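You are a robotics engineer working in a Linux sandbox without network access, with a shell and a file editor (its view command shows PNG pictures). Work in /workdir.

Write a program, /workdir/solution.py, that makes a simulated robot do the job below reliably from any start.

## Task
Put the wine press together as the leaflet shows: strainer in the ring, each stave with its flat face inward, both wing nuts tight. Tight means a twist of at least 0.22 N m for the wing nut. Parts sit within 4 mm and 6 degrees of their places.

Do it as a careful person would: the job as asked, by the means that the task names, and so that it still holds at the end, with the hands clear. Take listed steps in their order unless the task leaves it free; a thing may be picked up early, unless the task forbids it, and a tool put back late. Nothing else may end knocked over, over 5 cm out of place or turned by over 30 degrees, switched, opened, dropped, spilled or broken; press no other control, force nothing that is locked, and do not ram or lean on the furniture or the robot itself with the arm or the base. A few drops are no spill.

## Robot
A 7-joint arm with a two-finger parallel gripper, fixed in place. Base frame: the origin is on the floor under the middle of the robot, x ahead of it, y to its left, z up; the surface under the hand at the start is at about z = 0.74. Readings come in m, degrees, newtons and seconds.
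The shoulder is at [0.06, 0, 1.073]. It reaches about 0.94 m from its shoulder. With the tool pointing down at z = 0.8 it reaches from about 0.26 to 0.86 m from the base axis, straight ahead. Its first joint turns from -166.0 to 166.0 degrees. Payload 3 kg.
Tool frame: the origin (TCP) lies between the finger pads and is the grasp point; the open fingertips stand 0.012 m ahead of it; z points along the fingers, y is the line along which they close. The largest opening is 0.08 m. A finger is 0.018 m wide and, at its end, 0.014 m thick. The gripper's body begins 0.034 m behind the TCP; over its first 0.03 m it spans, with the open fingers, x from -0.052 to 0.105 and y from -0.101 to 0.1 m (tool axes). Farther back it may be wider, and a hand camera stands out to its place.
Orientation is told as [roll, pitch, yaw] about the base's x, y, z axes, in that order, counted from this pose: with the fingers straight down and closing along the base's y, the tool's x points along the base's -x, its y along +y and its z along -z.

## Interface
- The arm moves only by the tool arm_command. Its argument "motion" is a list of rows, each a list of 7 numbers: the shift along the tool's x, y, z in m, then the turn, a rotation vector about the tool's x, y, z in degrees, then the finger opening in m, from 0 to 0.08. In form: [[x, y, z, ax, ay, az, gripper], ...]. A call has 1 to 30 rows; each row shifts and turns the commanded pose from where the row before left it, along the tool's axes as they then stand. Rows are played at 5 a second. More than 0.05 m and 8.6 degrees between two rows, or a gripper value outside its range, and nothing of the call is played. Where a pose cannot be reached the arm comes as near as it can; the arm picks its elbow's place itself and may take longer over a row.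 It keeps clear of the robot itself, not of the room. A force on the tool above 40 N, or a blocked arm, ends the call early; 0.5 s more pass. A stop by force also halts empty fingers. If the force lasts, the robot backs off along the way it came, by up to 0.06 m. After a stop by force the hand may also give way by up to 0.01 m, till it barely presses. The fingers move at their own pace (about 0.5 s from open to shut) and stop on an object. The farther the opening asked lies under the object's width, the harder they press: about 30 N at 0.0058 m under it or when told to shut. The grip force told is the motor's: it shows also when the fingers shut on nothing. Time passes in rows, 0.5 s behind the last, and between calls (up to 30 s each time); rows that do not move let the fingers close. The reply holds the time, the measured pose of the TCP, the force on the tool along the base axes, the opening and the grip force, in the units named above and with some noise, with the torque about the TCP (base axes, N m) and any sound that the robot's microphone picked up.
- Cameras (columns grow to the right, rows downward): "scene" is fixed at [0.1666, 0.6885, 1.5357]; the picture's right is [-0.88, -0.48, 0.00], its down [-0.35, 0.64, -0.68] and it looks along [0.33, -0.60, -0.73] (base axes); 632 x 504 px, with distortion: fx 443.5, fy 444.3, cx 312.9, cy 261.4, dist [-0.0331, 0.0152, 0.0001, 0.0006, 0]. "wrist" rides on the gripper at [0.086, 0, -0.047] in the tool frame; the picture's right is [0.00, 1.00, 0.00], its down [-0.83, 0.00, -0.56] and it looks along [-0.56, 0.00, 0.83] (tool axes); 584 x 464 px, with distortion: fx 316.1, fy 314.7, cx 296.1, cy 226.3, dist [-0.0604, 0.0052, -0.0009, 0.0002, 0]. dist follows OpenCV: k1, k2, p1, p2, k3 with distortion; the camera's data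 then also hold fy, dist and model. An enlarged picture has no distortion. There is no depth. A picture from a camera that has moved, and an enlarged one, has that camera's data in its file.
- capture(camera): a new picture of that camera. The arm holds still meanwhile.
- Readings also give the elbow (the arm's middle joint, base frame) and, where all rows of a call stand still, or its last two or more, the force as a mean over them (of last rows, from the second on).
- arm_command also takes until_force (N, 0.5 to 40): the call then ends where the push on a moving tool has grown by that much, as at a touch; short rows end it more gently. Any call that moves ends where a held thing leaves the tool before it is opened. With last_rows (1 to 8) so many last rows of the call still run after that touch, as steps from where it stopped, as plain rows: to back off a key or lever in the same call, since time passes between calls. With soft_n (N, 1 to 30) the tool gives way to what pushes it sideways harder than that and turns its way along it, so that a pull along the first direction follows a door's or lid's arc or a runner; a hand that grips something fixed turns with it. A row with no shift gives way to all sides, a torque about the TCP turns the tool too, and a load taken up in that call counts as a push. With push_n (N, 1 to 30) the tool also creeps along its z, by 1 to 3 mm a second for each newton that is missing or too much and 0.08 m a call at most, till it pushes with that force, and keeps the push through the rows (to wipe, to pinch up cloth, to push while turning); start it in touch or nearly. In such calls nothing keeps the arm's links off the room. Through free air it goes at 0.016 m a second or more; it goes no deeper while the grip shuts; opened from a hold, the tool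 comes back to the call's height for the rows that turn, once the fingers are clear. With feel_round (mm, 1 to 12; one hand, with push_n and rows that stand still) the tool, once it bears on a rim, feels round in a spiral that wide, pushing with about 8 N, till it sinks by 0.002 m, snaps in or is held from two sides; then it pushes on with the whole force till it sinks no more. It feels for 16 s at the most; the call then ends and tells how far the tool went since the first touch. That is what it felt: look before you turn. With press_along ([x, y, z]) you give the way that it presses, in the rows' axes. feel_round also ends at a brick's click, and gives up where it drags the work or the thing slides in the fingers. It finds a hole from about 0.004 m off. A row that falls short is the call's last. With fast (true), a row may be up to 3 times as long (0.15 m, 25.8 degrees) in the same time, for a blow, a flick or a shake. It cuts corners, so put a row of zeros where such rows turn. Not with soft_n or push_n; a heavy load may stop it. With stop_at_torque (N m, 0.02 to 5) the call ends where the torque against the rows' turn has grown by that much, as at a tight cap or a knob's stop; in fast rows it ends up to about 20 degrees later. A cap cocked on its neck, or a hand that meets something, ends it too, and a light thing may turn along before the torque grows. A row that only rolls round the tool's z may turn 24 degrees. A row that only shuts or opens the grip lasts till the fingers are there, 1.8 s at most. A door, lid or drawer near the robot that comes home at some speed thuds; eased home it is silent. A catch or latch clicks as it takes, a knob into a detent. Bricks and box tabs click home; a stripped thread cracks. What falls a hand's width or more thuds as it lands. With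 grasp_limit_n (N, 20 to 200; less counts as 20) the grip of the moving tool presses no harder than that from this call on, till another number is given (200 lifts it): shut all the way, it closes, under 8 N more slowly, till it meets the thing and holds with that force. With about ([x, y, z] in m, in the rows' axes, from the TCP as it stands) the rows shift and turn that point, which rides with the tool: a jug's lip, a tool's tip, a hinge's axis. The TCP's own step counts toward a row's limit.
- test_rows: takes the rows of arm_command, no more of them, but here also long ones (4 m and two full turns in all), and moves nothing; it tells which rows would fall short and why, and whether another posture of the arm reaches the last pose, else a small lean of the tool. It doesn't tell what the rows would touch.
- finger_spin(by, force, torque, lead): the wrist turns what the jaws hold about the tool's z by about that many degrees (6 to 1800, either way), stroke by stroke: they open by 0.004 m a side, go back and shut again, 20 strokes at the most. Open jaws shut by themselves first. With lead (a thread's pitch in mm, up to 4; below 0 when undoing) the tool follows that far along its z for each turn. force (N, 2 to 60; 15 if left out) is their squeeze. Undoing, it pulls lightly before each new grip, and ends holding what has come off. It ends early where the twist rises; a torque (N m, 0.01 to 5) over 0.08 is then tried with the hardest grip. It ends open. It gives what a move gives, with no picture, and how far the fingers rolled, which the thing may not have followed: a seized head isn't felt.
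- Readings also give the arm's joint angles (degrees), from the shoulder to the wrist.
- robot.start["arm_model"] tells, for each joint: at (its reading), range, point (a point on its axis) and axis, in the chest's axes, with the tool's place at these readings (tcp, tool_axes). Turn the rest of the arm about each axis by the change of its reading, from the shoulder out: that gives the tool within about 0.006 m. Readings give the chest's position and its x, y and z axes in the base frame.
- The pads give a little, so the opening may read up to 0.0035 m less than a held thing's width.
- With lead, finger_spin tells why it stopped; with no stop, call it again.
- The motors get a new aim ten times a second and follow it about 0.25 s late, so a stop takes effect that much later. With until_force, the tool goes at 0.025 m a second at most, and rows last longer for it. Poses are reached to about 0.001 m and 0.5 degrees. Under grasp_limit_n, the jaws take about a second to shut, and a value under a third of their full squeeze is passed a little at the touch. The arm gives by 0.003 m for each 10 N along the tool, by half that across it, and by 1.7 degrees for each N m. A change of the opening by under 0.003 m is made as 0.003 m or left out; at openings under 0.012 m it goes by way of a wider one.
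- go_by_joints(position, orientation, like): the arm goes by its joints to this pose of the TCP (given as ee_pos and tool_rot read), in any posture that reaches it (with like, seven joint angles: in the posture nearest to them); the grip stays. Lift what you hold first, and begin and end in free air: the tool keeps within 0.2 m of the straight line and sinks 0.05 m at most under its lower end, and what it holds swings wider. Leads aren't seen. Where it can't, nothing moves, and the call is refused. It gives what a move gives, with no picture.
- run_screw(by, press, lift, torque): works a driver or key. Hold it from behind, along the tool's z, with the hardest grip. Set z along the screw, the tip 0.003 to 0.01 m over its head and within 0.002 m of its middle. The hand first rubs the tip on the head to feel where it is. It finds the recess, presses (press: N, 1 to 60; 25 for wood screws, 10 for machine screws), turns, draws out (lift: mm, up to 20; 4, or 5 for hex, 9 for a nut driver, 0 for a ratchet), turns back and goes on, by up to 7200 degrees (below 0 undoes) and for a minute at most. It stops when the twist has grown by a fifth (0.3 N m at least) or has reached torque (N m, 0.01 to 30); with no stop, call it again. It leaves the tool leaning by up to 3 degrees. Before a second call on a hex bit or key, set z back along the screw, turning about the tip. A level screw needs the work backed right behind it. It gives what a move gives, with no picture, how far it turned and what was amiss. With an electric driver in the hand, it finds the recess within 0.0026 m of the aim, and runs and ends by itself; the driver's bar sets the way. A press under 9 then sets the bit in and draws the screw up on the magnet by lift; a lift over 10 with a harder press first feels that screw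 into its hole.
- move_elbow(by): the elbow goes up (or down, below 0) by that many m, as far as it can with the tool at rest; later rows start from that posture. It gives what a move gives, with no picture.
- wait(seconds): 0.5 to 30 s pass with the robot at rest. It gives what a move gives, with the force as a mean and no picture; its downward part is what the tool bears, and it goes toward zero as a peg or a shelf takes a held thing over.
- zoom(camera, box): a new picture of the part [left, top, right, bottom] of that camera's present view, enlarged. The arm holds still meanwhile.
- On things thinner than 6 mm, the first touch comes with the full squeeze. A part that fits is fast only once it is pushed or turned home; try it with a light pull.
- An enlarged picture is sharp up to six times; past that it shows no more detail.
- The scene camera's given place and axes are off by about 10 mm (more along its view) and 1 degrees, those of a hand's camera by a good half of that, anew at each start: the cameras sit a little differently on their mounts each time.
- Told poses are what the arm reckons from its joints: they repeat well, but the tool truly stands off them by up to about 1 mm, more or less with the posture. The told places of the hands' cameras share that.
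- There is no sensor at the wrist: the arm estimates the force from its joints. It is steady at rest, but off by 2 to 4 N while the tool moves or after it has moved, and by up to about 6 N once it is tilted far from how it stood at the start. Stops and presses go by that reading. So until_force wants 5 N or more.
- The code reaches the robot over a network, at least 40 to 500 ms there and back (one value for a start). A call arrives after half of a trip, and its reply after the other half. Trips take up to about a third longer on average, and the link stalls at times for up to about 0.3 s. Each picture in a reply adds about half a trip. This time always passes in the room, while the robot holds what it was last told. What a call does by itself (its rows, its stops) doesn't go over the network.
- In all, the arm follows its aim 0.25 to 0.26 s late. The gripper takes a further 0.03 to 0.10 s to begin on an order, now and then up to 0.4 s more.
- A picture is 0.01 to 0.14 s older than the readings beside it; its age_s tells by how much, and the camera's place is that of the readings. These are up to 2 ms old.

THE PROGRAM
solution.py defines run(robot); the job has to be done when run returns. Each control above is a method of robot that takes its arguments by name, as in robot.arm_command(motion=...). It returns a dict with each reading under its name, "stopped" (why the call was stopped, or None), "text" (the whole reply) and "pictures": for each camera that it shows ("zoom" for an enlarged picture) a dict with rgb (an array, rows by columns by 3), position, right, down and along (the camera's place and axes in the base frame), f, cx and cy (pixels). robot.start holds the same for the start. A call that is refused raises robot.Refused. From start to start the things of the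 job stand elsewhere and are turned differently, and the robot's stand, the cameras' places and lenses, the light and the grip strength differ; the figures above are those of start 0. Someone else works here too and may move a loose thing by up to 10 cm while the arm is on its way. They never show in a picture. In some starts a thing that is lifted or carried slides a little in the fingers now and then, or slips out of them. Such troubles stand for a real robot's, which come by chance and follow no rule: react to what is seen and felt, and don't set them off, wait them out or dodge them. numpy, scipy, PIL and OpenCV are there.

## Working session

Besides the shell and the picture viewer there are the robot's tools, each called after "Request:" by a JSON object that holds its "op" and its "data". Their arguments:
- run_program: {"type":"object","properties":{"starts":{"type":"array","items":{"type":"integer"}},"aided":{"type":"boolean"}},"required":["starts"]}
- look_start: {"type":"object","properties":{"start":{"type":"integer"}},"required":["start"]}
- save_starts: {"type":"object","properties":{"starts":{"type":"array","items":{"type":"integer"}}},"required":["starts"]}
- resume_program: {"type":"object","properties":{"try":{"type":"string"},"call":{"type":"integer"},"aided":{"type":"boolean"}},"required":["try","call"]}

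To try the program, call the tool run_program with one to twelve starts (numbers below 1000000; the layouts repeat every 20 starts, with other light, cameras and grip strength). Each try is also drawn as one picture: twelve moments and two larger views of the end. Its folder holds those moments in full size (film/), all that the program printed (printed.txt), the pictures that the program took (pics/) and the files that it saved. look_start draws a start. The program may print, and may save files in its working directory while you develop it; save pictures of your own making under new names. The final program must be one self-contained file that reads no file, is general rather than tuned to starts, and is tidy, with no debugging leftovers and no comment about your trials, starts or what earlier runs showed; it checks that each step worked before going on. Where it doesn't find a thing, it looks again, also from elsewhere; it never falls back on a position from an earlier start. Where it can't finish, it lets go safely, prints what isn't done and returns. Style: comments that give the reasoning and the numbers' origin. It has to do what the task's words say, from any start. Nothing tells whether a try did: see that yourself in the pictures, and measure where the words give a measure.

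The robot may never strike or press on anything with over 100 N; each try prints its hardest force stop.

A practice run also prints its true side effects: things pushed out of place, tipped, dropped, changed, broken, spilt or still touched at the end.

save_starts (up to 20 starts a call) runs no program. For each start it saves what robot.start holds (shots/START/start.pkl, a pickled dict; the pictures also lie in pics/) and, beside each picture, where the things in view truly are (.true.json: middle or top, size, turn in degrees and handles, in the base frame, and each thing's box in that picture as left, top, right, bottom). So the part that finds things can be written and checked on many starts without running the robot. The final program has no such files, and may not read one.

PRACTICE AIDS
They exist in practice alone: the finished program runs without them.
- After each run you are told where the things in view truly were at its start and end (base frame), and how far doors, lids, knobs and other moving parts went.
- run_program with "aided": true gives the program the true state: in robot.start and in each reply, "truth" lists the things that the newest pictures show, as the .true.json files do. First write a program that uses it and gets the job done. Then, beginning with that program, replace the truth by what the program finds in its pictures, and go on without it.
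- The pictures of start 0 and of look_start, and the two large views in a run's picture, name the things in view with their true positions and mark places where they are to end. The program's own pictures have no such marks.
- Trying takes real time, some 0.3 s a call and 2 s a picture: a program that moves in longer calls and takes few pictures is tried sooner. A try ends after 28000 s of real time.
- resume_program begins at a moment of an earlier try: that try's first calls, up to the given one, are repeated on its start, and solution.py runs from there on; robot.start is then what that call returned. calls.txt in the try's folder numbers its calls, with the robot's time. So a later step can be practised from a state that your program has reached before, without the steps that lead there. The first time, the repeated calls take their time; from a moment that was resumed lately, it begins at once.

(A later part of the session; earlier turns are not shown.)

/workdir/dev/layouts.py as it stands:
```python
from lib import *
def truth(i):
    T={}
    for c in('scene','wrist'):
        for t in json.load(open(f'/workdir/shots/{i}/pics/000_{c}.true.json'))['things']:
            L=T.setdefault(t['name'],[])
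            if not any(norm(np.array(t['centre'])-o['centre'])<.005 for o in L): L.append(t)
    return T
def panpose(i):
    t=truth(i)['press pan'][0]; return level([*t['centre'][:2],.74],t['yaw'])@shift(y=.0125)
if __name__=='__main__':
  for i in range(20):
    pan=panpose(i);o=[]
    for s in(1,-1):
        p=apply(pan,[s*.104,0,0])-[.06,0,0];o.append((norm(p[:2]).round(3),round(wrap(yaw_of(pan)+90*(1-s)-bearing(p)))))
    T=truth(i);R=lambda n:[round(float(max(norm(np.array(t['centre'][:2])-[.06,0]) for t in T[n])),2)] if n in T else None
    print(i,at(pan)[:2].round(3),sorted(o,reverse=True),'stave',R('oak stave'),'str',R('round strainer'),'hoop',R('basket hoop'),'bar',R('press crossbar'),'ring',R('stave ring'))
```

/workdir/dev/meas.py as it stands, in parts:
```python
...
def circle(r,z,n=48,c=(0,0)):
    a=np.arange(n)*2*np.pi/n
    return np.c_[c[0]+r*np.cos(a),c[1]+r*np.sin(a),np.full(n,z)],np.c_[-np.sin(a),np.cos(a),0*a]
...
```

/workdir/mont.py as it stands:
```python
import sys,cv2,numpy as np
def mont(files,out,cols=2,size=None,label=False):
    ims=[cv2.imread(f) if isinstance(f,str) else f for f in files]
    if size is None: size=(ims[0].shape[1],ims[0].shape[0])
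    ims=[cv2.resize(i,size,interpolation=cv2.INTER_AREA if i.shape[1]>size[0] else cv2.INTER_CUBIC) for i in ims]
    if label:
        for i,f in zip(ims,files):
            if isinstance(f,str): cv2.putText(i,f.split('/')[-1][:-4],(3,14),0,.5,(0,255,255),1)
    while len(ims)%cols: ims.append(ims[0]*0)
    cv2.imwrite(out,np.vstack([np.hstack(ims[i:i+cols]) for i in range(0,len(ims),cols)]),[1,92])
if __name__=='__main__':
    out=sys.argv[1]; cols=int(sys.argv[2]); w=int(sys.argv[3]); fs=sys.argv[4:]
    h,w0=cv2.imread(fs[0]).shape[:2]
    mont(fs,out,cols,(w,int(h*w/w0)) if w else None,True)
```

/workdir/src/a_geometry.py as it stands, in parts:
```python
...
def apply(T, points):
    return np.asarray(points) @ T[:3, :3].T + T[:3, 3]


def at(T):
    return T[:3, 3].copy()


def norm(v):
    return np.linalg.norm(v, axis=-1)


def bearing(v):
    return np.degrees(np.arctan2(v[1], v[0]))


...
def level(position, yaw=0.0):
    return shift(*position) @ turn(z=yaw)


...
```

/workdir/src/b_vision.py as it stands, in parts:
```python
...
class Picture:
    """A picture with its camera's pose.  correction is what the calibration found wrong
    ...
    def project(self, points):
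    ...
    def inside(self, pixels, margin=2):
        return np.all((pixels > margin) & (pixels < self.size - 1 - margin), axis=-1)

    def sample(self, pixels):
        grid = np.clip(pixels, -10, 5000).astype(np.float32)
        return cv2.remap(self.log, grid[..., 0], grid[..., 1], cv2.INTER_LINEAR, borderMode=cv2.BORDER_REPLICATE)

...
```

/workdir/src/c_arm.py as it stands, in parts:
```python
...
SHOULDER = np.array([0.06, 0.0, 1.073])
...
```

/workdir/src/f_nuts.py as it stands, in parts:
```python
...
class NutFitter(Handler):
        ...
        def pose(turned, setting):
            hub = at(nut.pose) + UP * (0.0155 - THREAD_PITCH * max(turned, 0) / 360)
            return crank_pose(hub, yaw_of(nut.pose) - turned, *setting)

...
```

View /workdir/v/a.jpg

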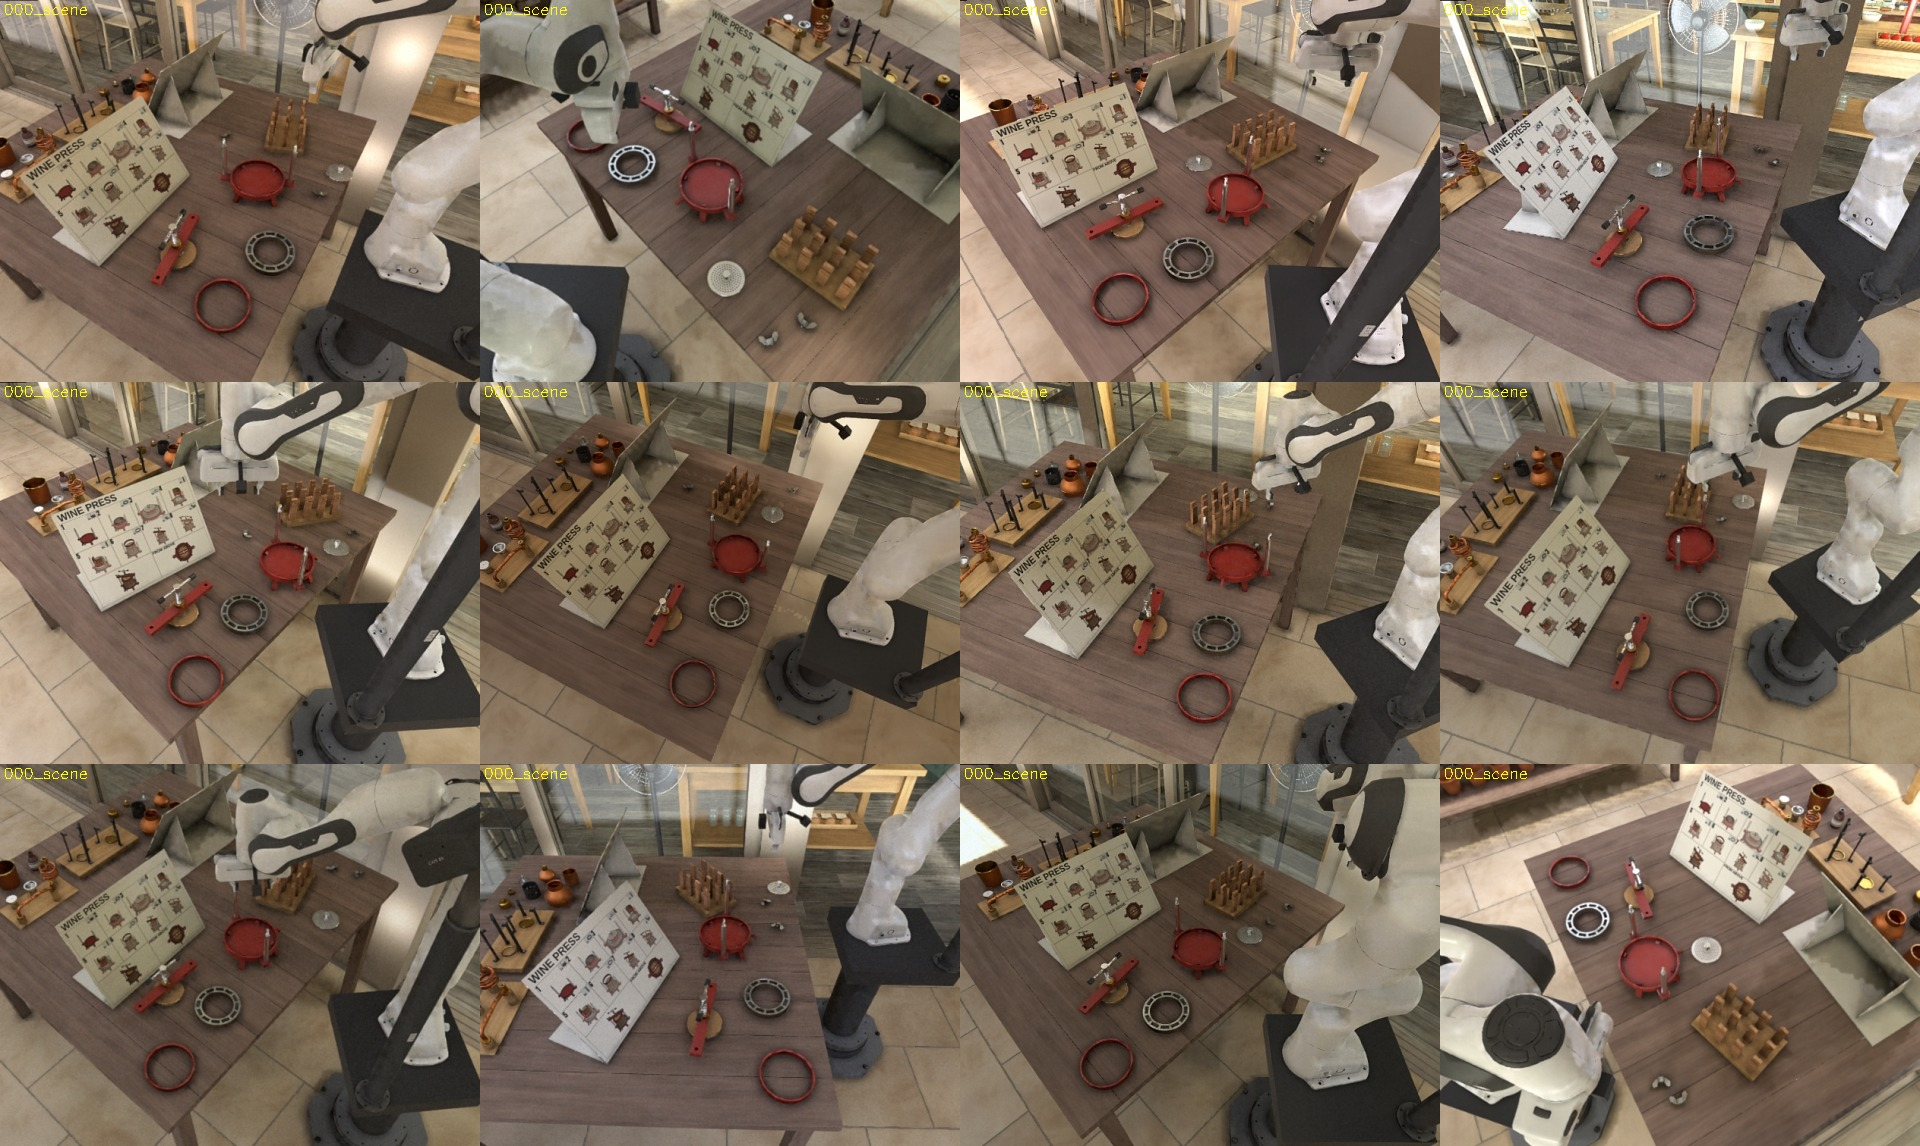

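```bash
cd /workdir; cat > dev/t2.py <<'E'
from lib import *
from layouts import *
for i in range(20):
    s=pickle.load(open(f'/workdir/shots/{i}/start.pkl','rb')); sc=Picture(s['pictures']['scene'])
    aim=apply(sc.pose,[0,0,(.74-sc.eye[2])/sc.pose[2,2]]); mid=bearing(aim-SHOULDER); pan=at(panpose(i))
    print(i,'cam',sc.eye.round(2),'bear',round(bearing(sc.eye-SHOULDER)-mid),'r',norm((sc.eye-SHOULDER)[:2]).round(2),'aim',aim[:2].round(2),'mid',round(mid),'pan',pan[:2].round(2),round(bearing(pan-SHOULDER)-mid),'hand',np.round(s['ee_pos'],2),round(bearing(np.array(s['ee_pos'])-SHOULDER)-mid))
E
cd dev; python3 t2.py; cd ..; python3 - <<'E'
import glob,json
fs=sorted([f for f in glob.glob('runs/023_start11/pics/*_wrist.json')],key=lambda f:int(f.split('/')[-1].split('_')[0]))
for f in fs[:24]: print(f[-14:],[round(v,2) for v in json.load(open(f))['position']])
E
```

```text
0 cam [0.17 0.69 1.54] bear 77 r 0.7 aim [0.52 0.04] mid 5 pan [ 0.5  -0.04] -10 hand [ 0.39 -0.15  1.1 ] -30
1 cam [ 0.41 -0.19  1.68] bear -81 r 0.4 aim [0.39 0.43] mid 53 pan [0.37 0.45] 2 hand [0.19 0.38 1.1 ] 18
2 cam [-0.41  0.4   1.55] bear 87 r 0.62 aim [0.39 0.43] mid 52 pan [0.39 0.3 ] -10 hand [0.48 0.08 1.12] -42
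3 cam [-0.47  0.78  1.42] bear 62 r 0.94 aim [0.31 0.48] mid 62 pan [0.36 0.38] -10 hand [0.4  0.05 1.11] -54
4 cam [-0.49  0.5   1.56] bear 73 r 0.74 aim [0.27 0.45] mid 65 pan [0.31 0.3 ] -15 hand [0.33 0.45 1.04] -5
5 cam [0.29 0.63 1.72] bear 61 r 0.67 aim [0.54 0.07] mid 9 pan [ 0.49 -0.03] -13 hand [ 0.39 -0.28  1.12] -49
6 cam [-0.55  0.85  1.77] bear 75 r 1.04 aim [0.44 0.46] mid 51 pan [0.46 0.35] -10 hand [0.44 0.21 1.03] -21
7 cam [-0.27  0.84  1.68] bear 46 r 0.91 aim [0.31 0.54] mid 65 pan [0.38 0.42] -12 hand [0.29 0.39 1.11] -6
8 cam [-0.64  0.55  1.94] bear 79 r 0.89 aim [0.3  0.47] mid 63 pan [0.37 0.44] -8 hand [0.35 0.44 1.04] -6
9 cam [0.58 0.98 1.56] bear 43 r 1.11 aim [0.59 0.19] mid 19 pan [0.58 0.1 ] -9 hand [ 0.43 -0.09  1.03] -32
10 cam [0.36 0.42 1.6 ] bear 99 r 0.52 aim [ 0.38 -0.33] mid -46 pan [ 0.36 -0.35] -4 hand [-0.05 -0.43  1.09] -58
11 cam [ 0.52 -0.08  1.73] bear -64 r 0.47 aim [0.36 0.43] mid 55 pan [0.33 0.38] 0 hand [ 0.37 -0.02  1.12] -59
12 cam [0.17 0.77 1.49] bear 75 r 0.77 aim [0.52 0.06] mid 7 pan [ 0.51 -0.04] -12 hand [ 0.43 -0.22  1.04] -38
13 cam [-0.49  0.66  1.6 ] bear 52 r 0.85 aim [0.18 0.55] mid 78 pan [0.31 0.44] -18 hand [0.42 0.28 1.07] -40
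14 cam [-0.56  0.94  1.77] bear 70 r 1.13 aim [0.4  0.46] mid 54 pan [0.45 0.42] -7 hand [ 0.48 -0.05  1.12] -61
15 cam [ 0.47 -0.35  1.61] bear -82 r 0.54 aim [0.48 0.37] mid 42 pan [0.58 0.45] -1 hand [0.32 0.44 1.05] 18
16 cam [-0.38  0.85  1.42] bear 60 r 0.96 aim [0.38 0.5 ] mid 58 pan [0.41 0.44] -6 hand [0.5  0.04 1.03] -53
17 cam [-0.8   0.42  1.68] bear 98 r 0.95 aim [0.37 0.46] mid 56 pan [0.41 0.43] -5 hand [0.22 0.41 1.12] 13
18 cam [ 0.48 -0.11  1.69] bear -77 r 0.43 aim [0.32 0.49] mid 62 pan [0.38 0.42] -10 hand [-0.    0.39  1.09] 36
19 cam [-0.49  0.81  1.94] bear 62 r 0.97 aim [0.38 0.6 ] mid 62 pan [0.38 0.48] -6 hand [0.39 0.21 1.02] -31
000_wrist.json [0.29, -0.02, 1.17]
004_wrist.json [0.57, 0.17, 1.25]
009_wrist.json [0.37, 0.44, 1.25]
013_wrist.json [0.05, 0.54, 1.25]
070_wrist.json [0.02, 0.4, 1.01]
088_wrist.json [0.24, 0.33, 1.02]
112_wrist.json [0.44, 0.43, 1.01]
117_wrist.json [0.47, 0.41, 1.01]
134_wrist.json [0.34, 0.3, 1.03]
147_wrist.json [0.17, 0.5, 1.23]
164_wrist.json [0.05, 0.54, 1.25]
182_wrist.json [0.37, 0.44, 1.25]
199_wrist.json [-0.26, 0.43, 1.25]
204_wrist.json [0.57, 0.17, 1.25]
228_wrist.json [0.24, 0.36, 1.03]
236_wrist.json [0.33, 0.34, 1.23]
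253_wrist.json [0.37, 0.44, 1.25]
271_wrist.json [0.57, 0.17, 1.25]
288_wrist.json [0.05, 0.54, 1.25]
311_wrist.json [0.3, 0.3, 1.03]
334_wrist.json [0.65, 0.31, 1.01]
350_wrist.json [0.35, 0.28, 1.1]
373_wrist.json [0.62, 0.32, 1.03]
389_wrist.json [0.4, 0.32, 1.12]
```

```bash
cd /workdir; python3 mont.py v/a.jpg 3 584 runs/023_start11/pics/000_wrist.png runs/023_start11/pics/004_wrist.png runs/023_start11/pics/199_wrist.png runs/023_start11/pics/000_scene.png shots/3/pics/000_wrist.png shots/14/pics/000_wrist.png shots/16/pics/000_wrist.png shots/10/pics/000_wrist.png shots/5/pics/000_wrist.png
```

```text
(no output)
```

View /workdir/v/a.jpg

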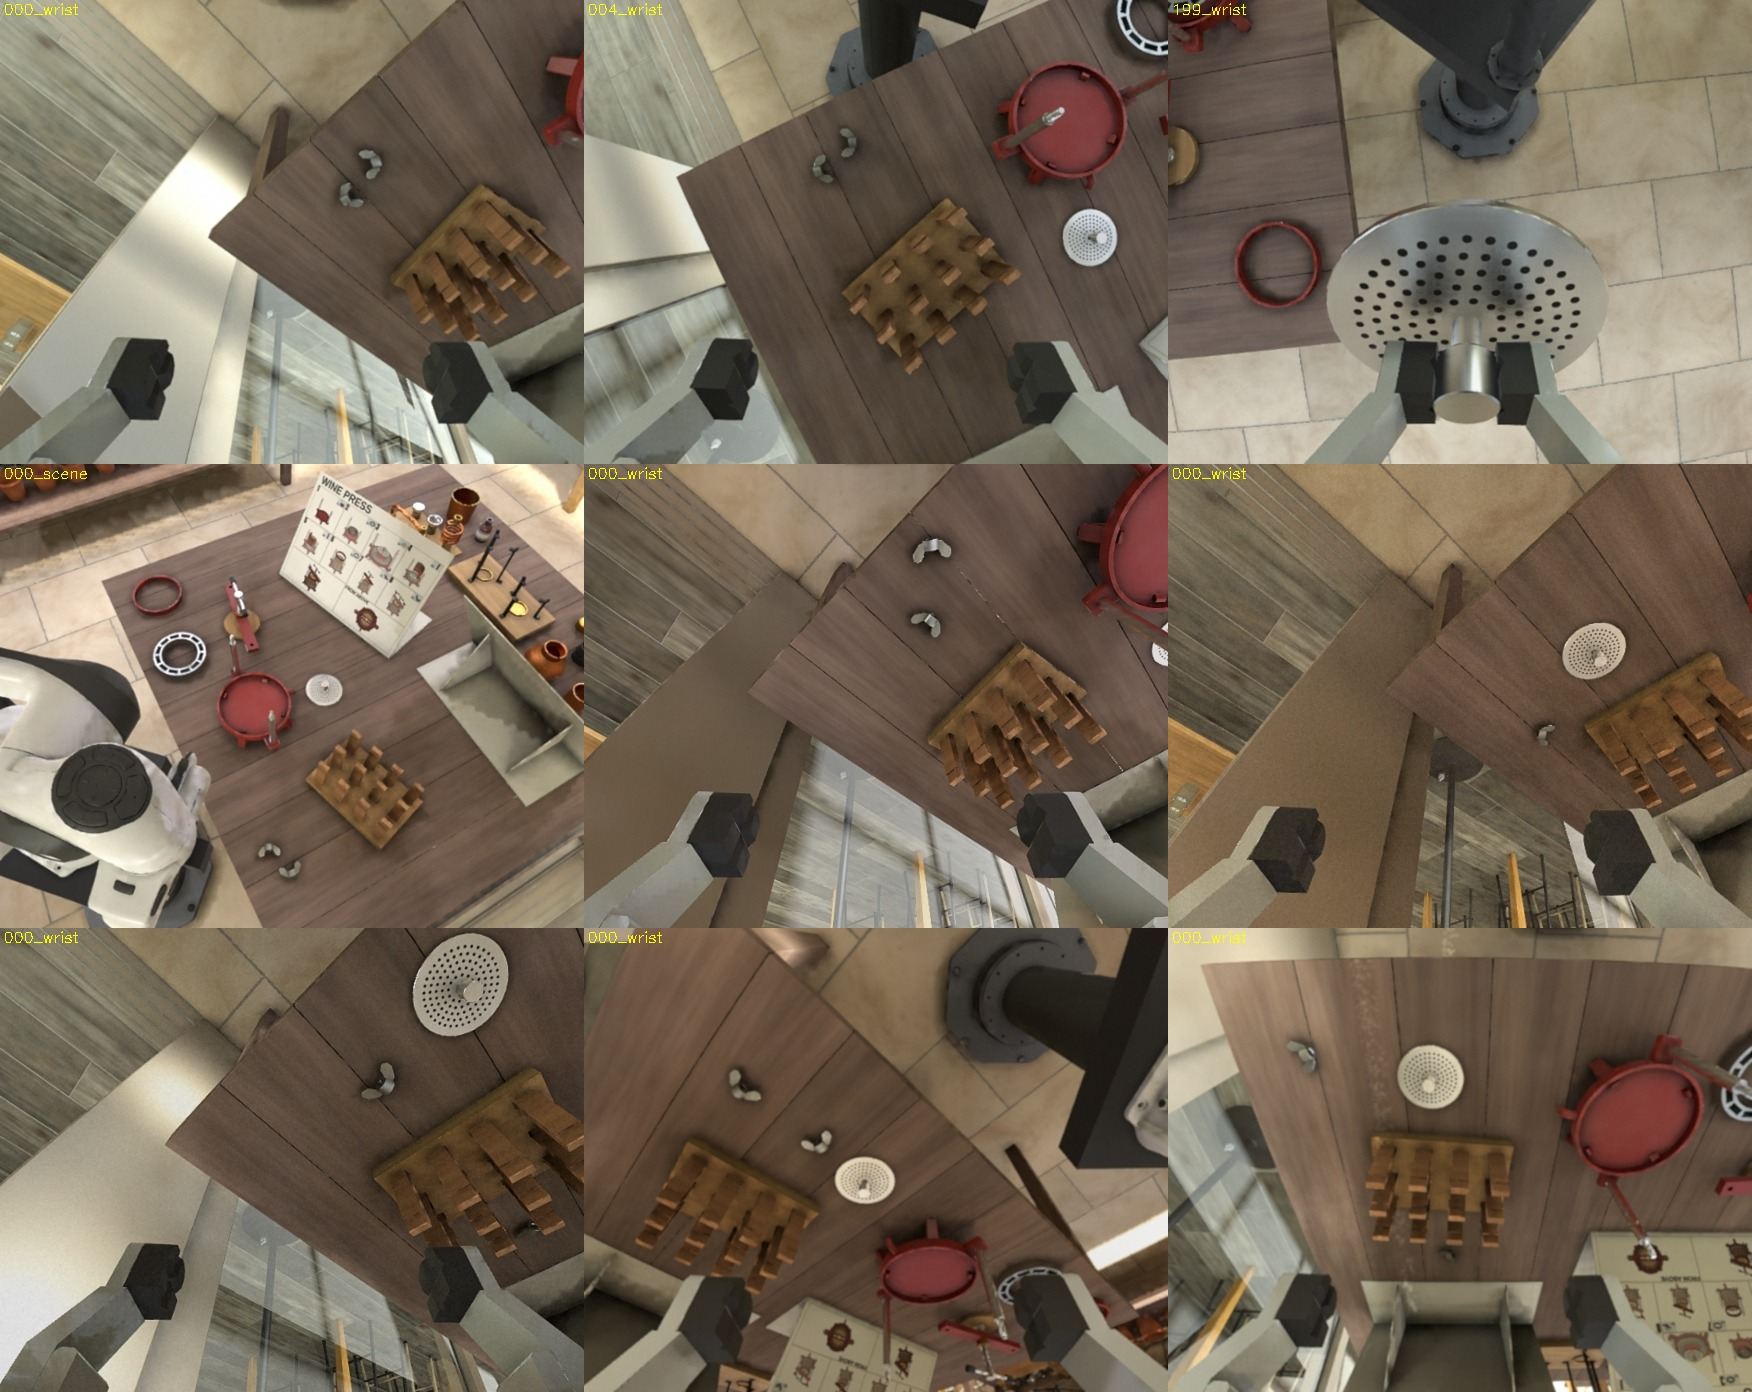

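```bash
cd /workdir; cat > dev/t3.py <<'E'
from lib import *
from layouts import *
ims=[]
for i in range(20):
    s=pickle.load(open(f'/workdir/shots/{i}/start.pkl','rb')); sc=Picture(s['pictures']['scene'])
    aim=apply(sc.pose,[0,0,(.74-sc.eye[2])/sc.pose[2,2]]); mid=bearing(aim-SHOULDER)
    u,v=np.meshgrid(np.arange(.9,-.9,-.004),np.arange(1.25,-.1,-.004))
    pts=apply(level([.06,0,.74],mid),np.stack([v,u,0*u],-1)); px=sc.project(pts)
    im=np.clip(np.exp(sc.sample(px))-16,0,255).astype(np.uint8)[:,:,::-1].copy(); im[~sc.inside(px)]=0
    for r in(.6,.8): cv2.circle(im,(225,312),int(r/.004),(255,255,0),1)
    cv2.putText(im,str(i),(3,20),0,.7,(0,255,255),2); ims.append(im)
cv2.imwrite('/workdir/v/a.jpg',np.vstack([np.hstack(ims[k:k+4]) for k in range(0,20,4)]))
E
cd dev; python3 t3.py
```

```text
(no output)
```

View /workdir/v/a.jpg

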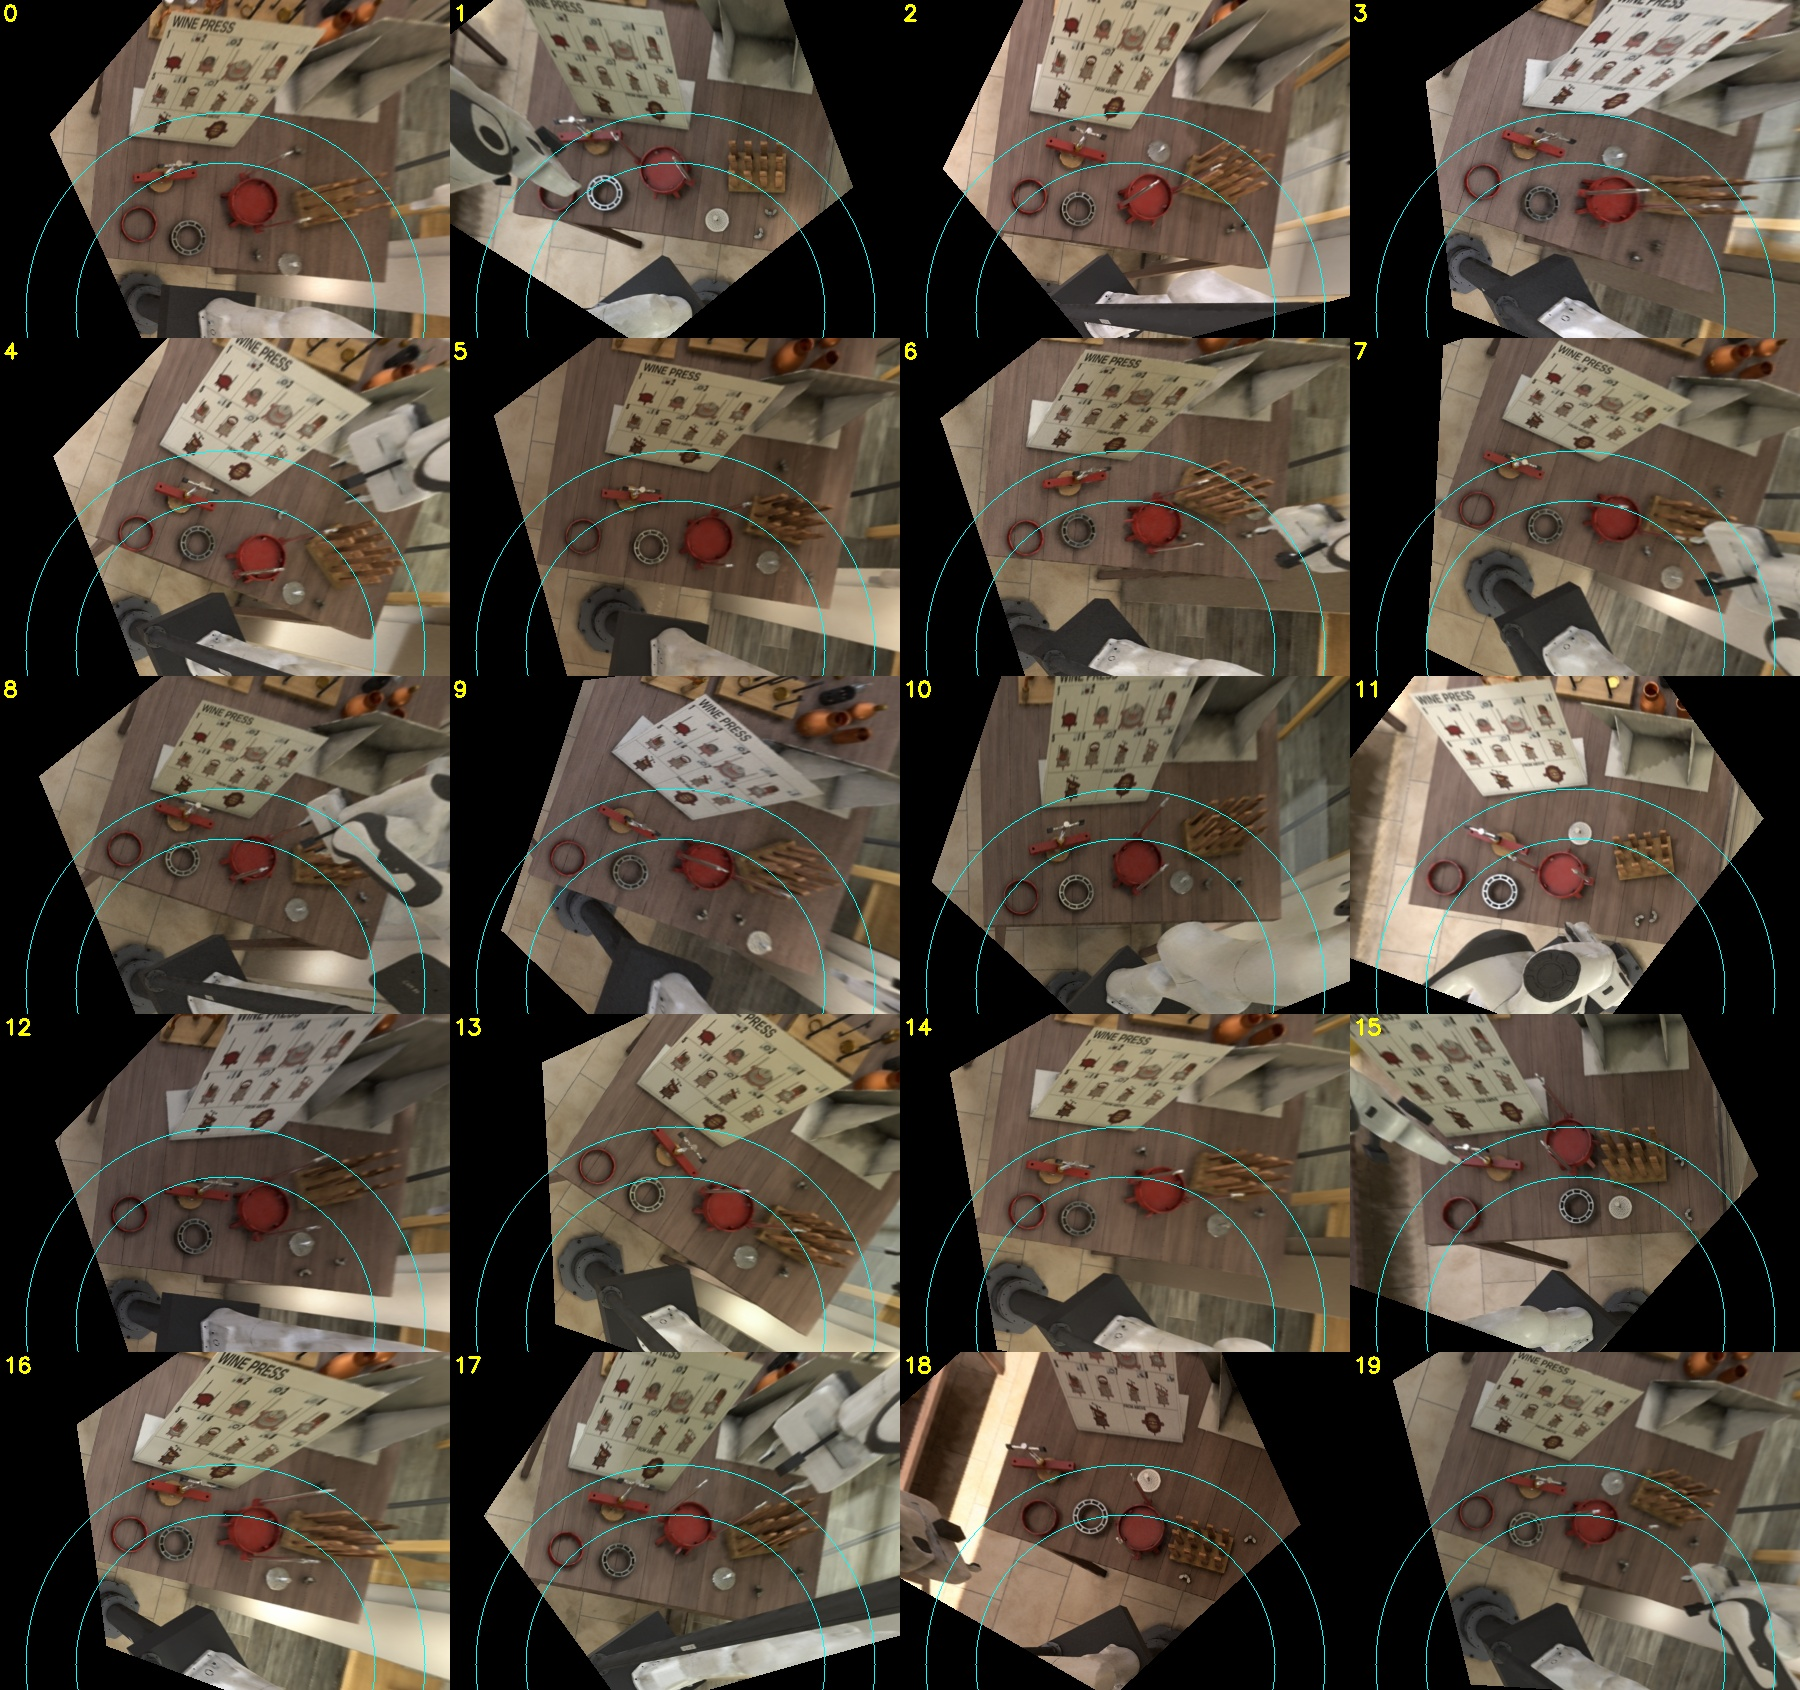

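```bash
cd /workdir; ls runs/022_start4/*drop* runs/022_start12/*drop*; python3 mont.py v/a.jpg 4 480 runs/023_start11/151_stave.jpg $(ls runs/022_start4/*drop* | awk 'NR%3==1') $(ls runs/022_start12/*drop* | awk 'NR%3==1') $(ls runs/022_start12/*drop3*| tail -2) $(ls runs/022_start4/*drop3*| tail -1)
```

```text
runs/022_start12/036_drop0.jpg
runs/022_start12/037_drop0.jpg
runs/022_start12/038_drop0.jpg
runs/022_start12/042_drop1.jpg
runs/022_start12/043_drop1.jpg
runs/022_start12/044_drop1.jpg
runs/022_start12/048_drop2.jpg
runs/022_start12/049_drop2.jpg
runs/022_start12/050_drop2.jpg
runs/022_start12/054_drop3.jpg
runs/022_start12/055_drop3.jpg
runs/022_start12/056_drop3.jpg
runs/022_start12/drops.pkl
runs/022_start4/036_drop0.jpg
runs/022_start4/037_drop0.jpg
runs/022_start4/038_drop0.jpg
runs/022_start4/041_drop1.jpg
runs/022_start4/042_drop1.jpg
runs/022_start4/043_drop1.jpg
runs/022_start4/046_drop2.jpg
runs/022_start4/047_drop2.jpg
runs/022_start4/048_drop2.jpg
runs/022_start4/051_drop3.jpg
runs/022_start4/052_drop3.jpg
runs/022_start4/053_drop3.jpg
runs/022_start4/drops.pklTraceback (most recent call last):
  File "/workdir/mont.py", line 14, in <module>
    mont(fs,out,cols,(w,int(h*w/w0)) if w else None,True)
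    ~~~~^^^^^^^^^^^^^^^^^^^^^^^^^^^^^^^^^^^^^^^^^^^^^^^^^
  File "/workdir/mont.py", line 5, in mont
    ims=[cv2.resize(i,size,interpolation=cv2.INTER_AREA if i.shape[1]>size[0] else cv2.INTER_CUBIC) for i in ims]
                                                           ^^^^^^^
AttributeError: 'NoneType' object has no attribute 'shape'
```

View /workdir/v/a.jpg

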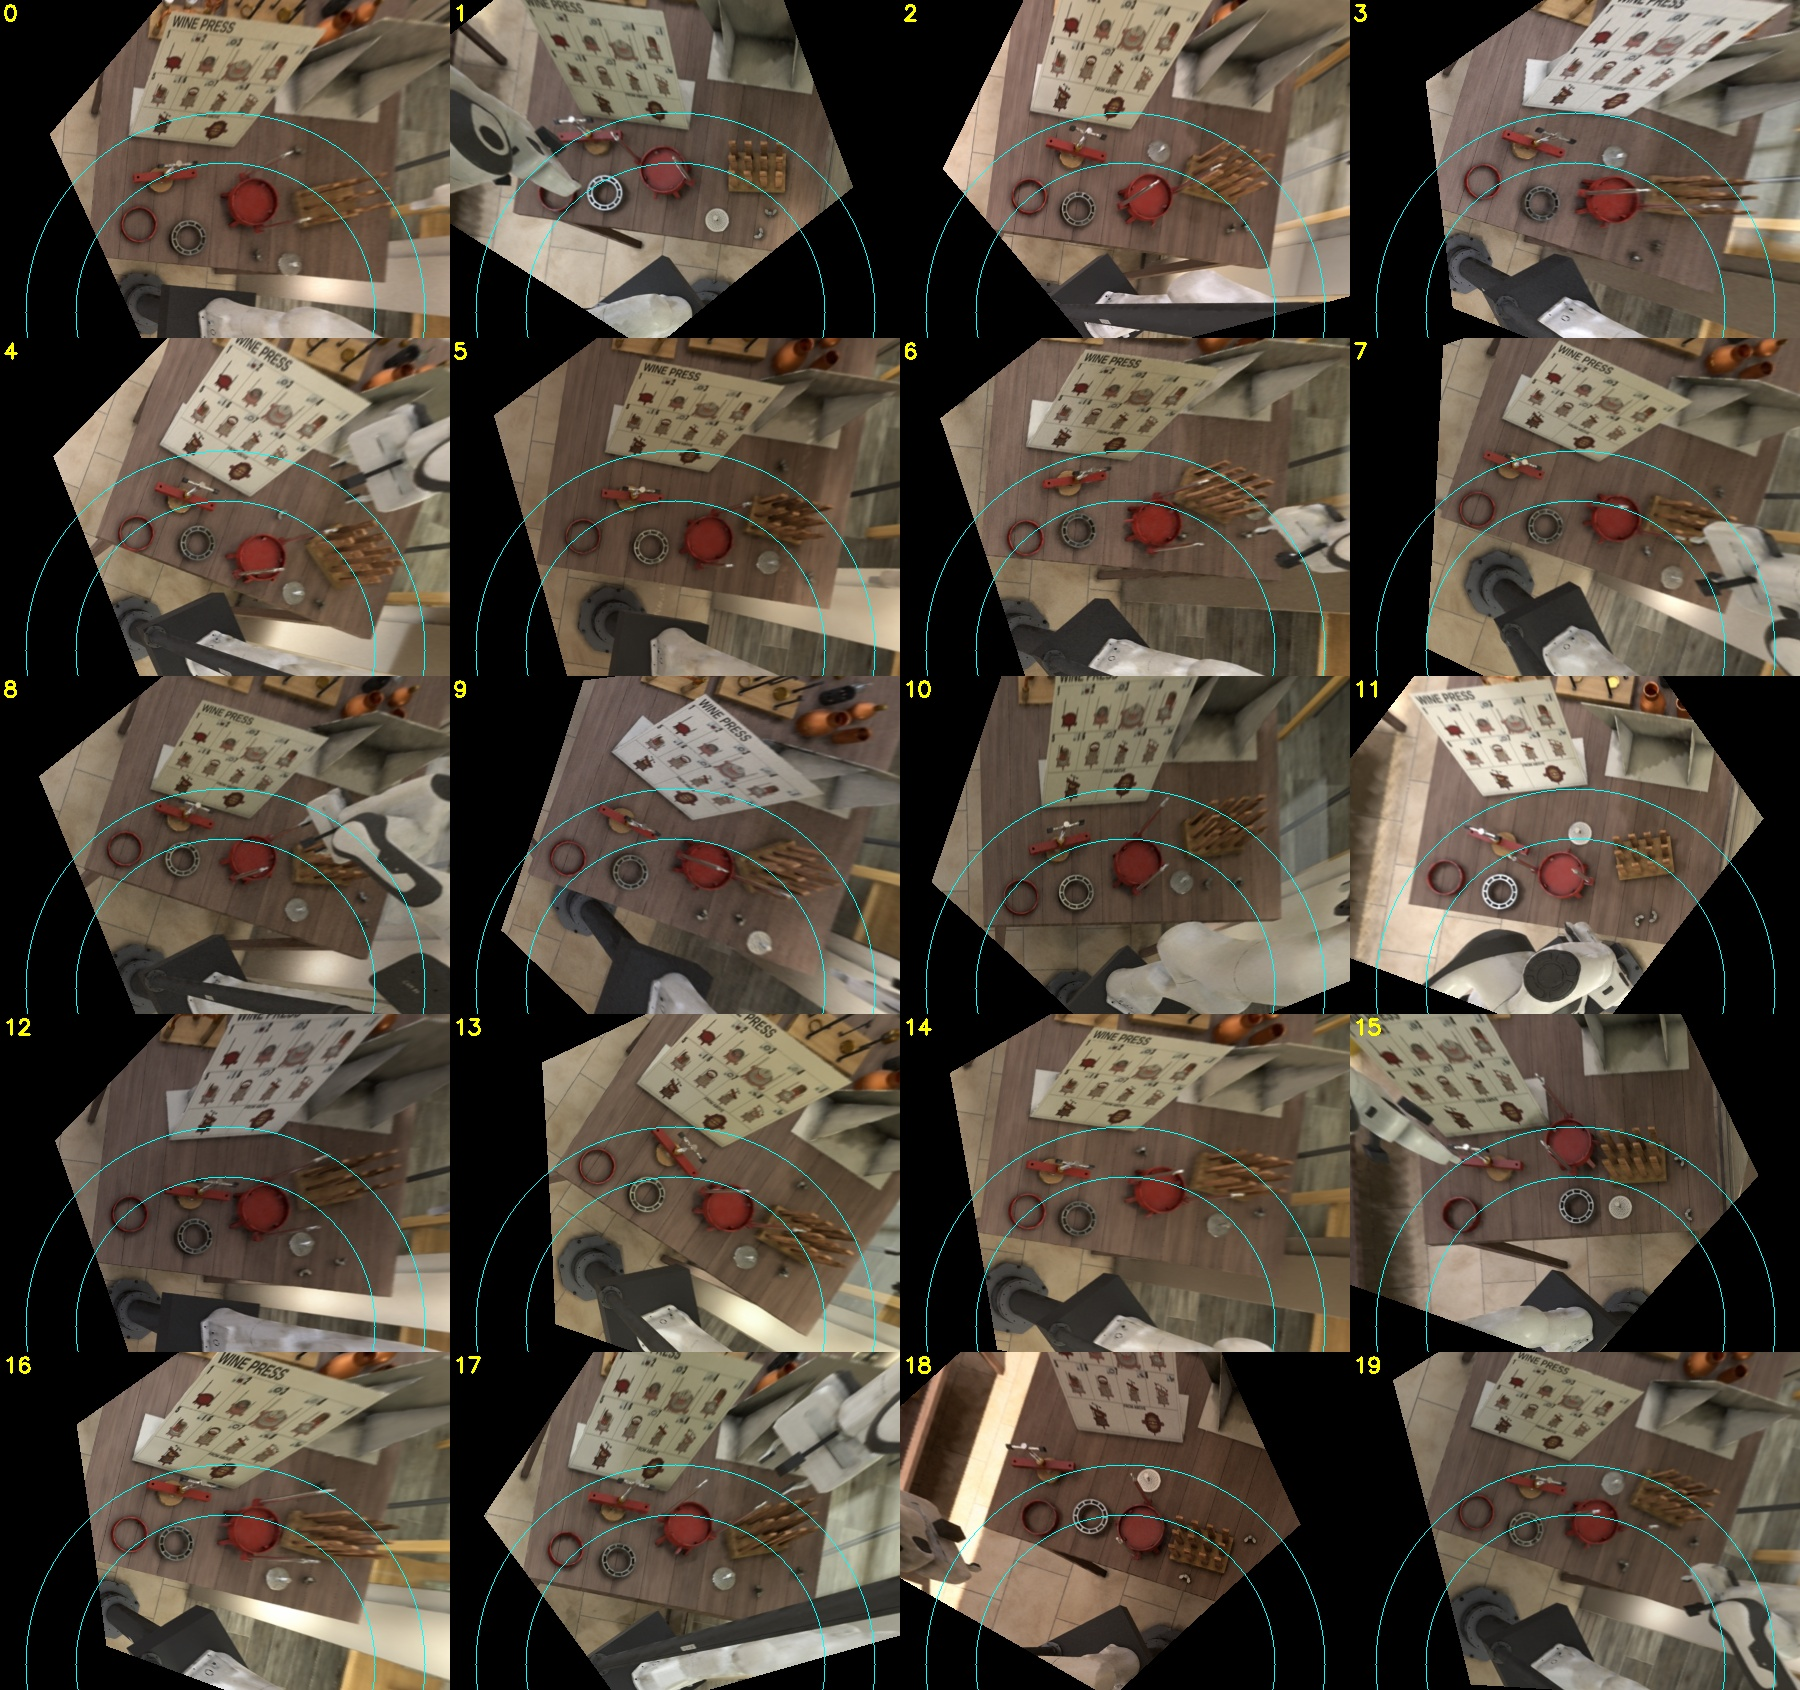

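```bash
cd /workdir; ls runs/023_start11/*.jpg | tail -2; ls runs/023_start11/pics | tail -4; python3 mont.py v/b.jpg 4 440 $(ls runs/022_start4/*drop* | awk 'NR%3==1') $(ls runs/022_start12/*drop* | awk 'NR%3==1') $(ls runs/022_start12/*drop3*| tail -2) $(ls runs/022_start4/*drop3*| tail -2) && echo ok
```

```text
runs/023_start11/155_stave.jpg
runs/023_start11/156_stave.jpg
585_wrist.json
585_wrist.png
590_zoom.json
590_zoom.pngTraceback (most recent call last):
  File "/workdir/mont.py", line 14, in <module>
    mont(fs,out,cols,(w,int(h*w/w0)) if w else None,True)
    ~~~~^^^^^^^^^^^^^^^^^^^^^^^^^^^^^^^^^^^^^^^^^^^^^^^^^
  File "/workdir/mont.py", line 5, in mont
    ims=[cv2.resize(i,size,interpolation=cv2.INTER_AREA if i.shape[1]>size[0] else cv2.INTER_CUBIC) for i in ims]
                                                           ^^^^^^^
AttributeError: 'NoneType' object has no attribute 'shape'
```

View /workdir/v/b.jpg

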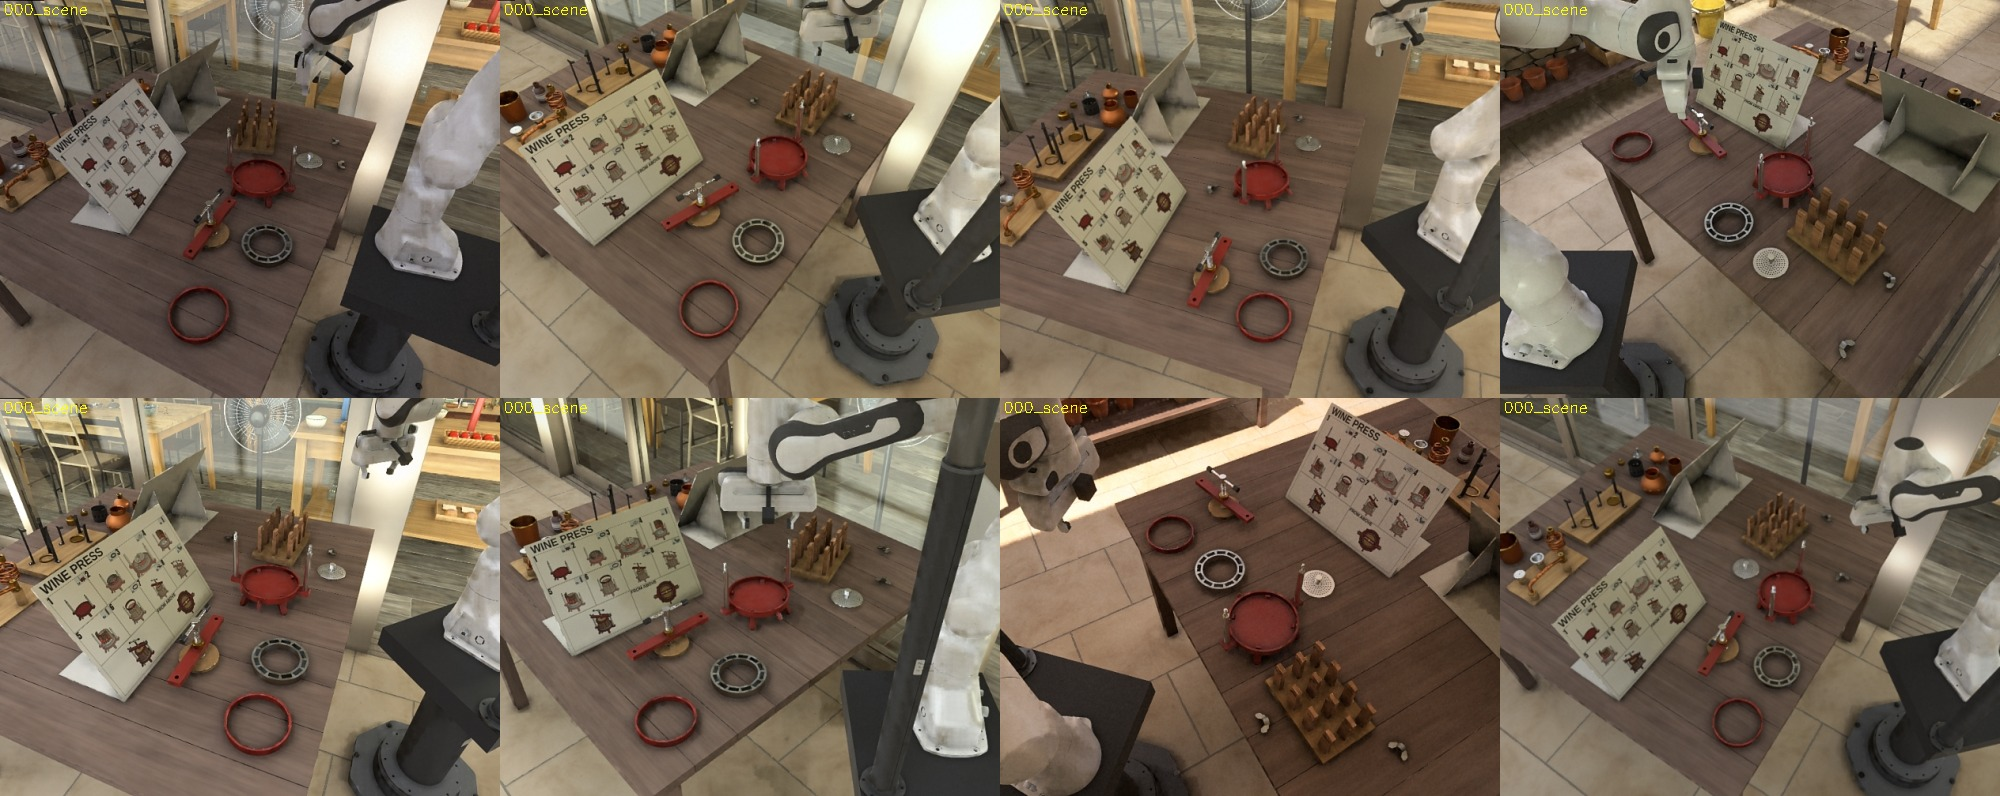

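```bash
cd /workdir; rm v/b.jpg; python3 mont.py v/b.jpg 4 440 runs/023_start11/151_stave.jpg $(ls runs/022_start4/*drop*jpg | awk 'NR%3==1') $(ls runs/022_start12/*drop*jpg | awk 'NR%3==1') $(ls runs/022_start12/*drop3*jpg| tail -2) $(ls runs/022_start4/*drop3*jpg| tail -1) && echo ok
```

```text
ok
```

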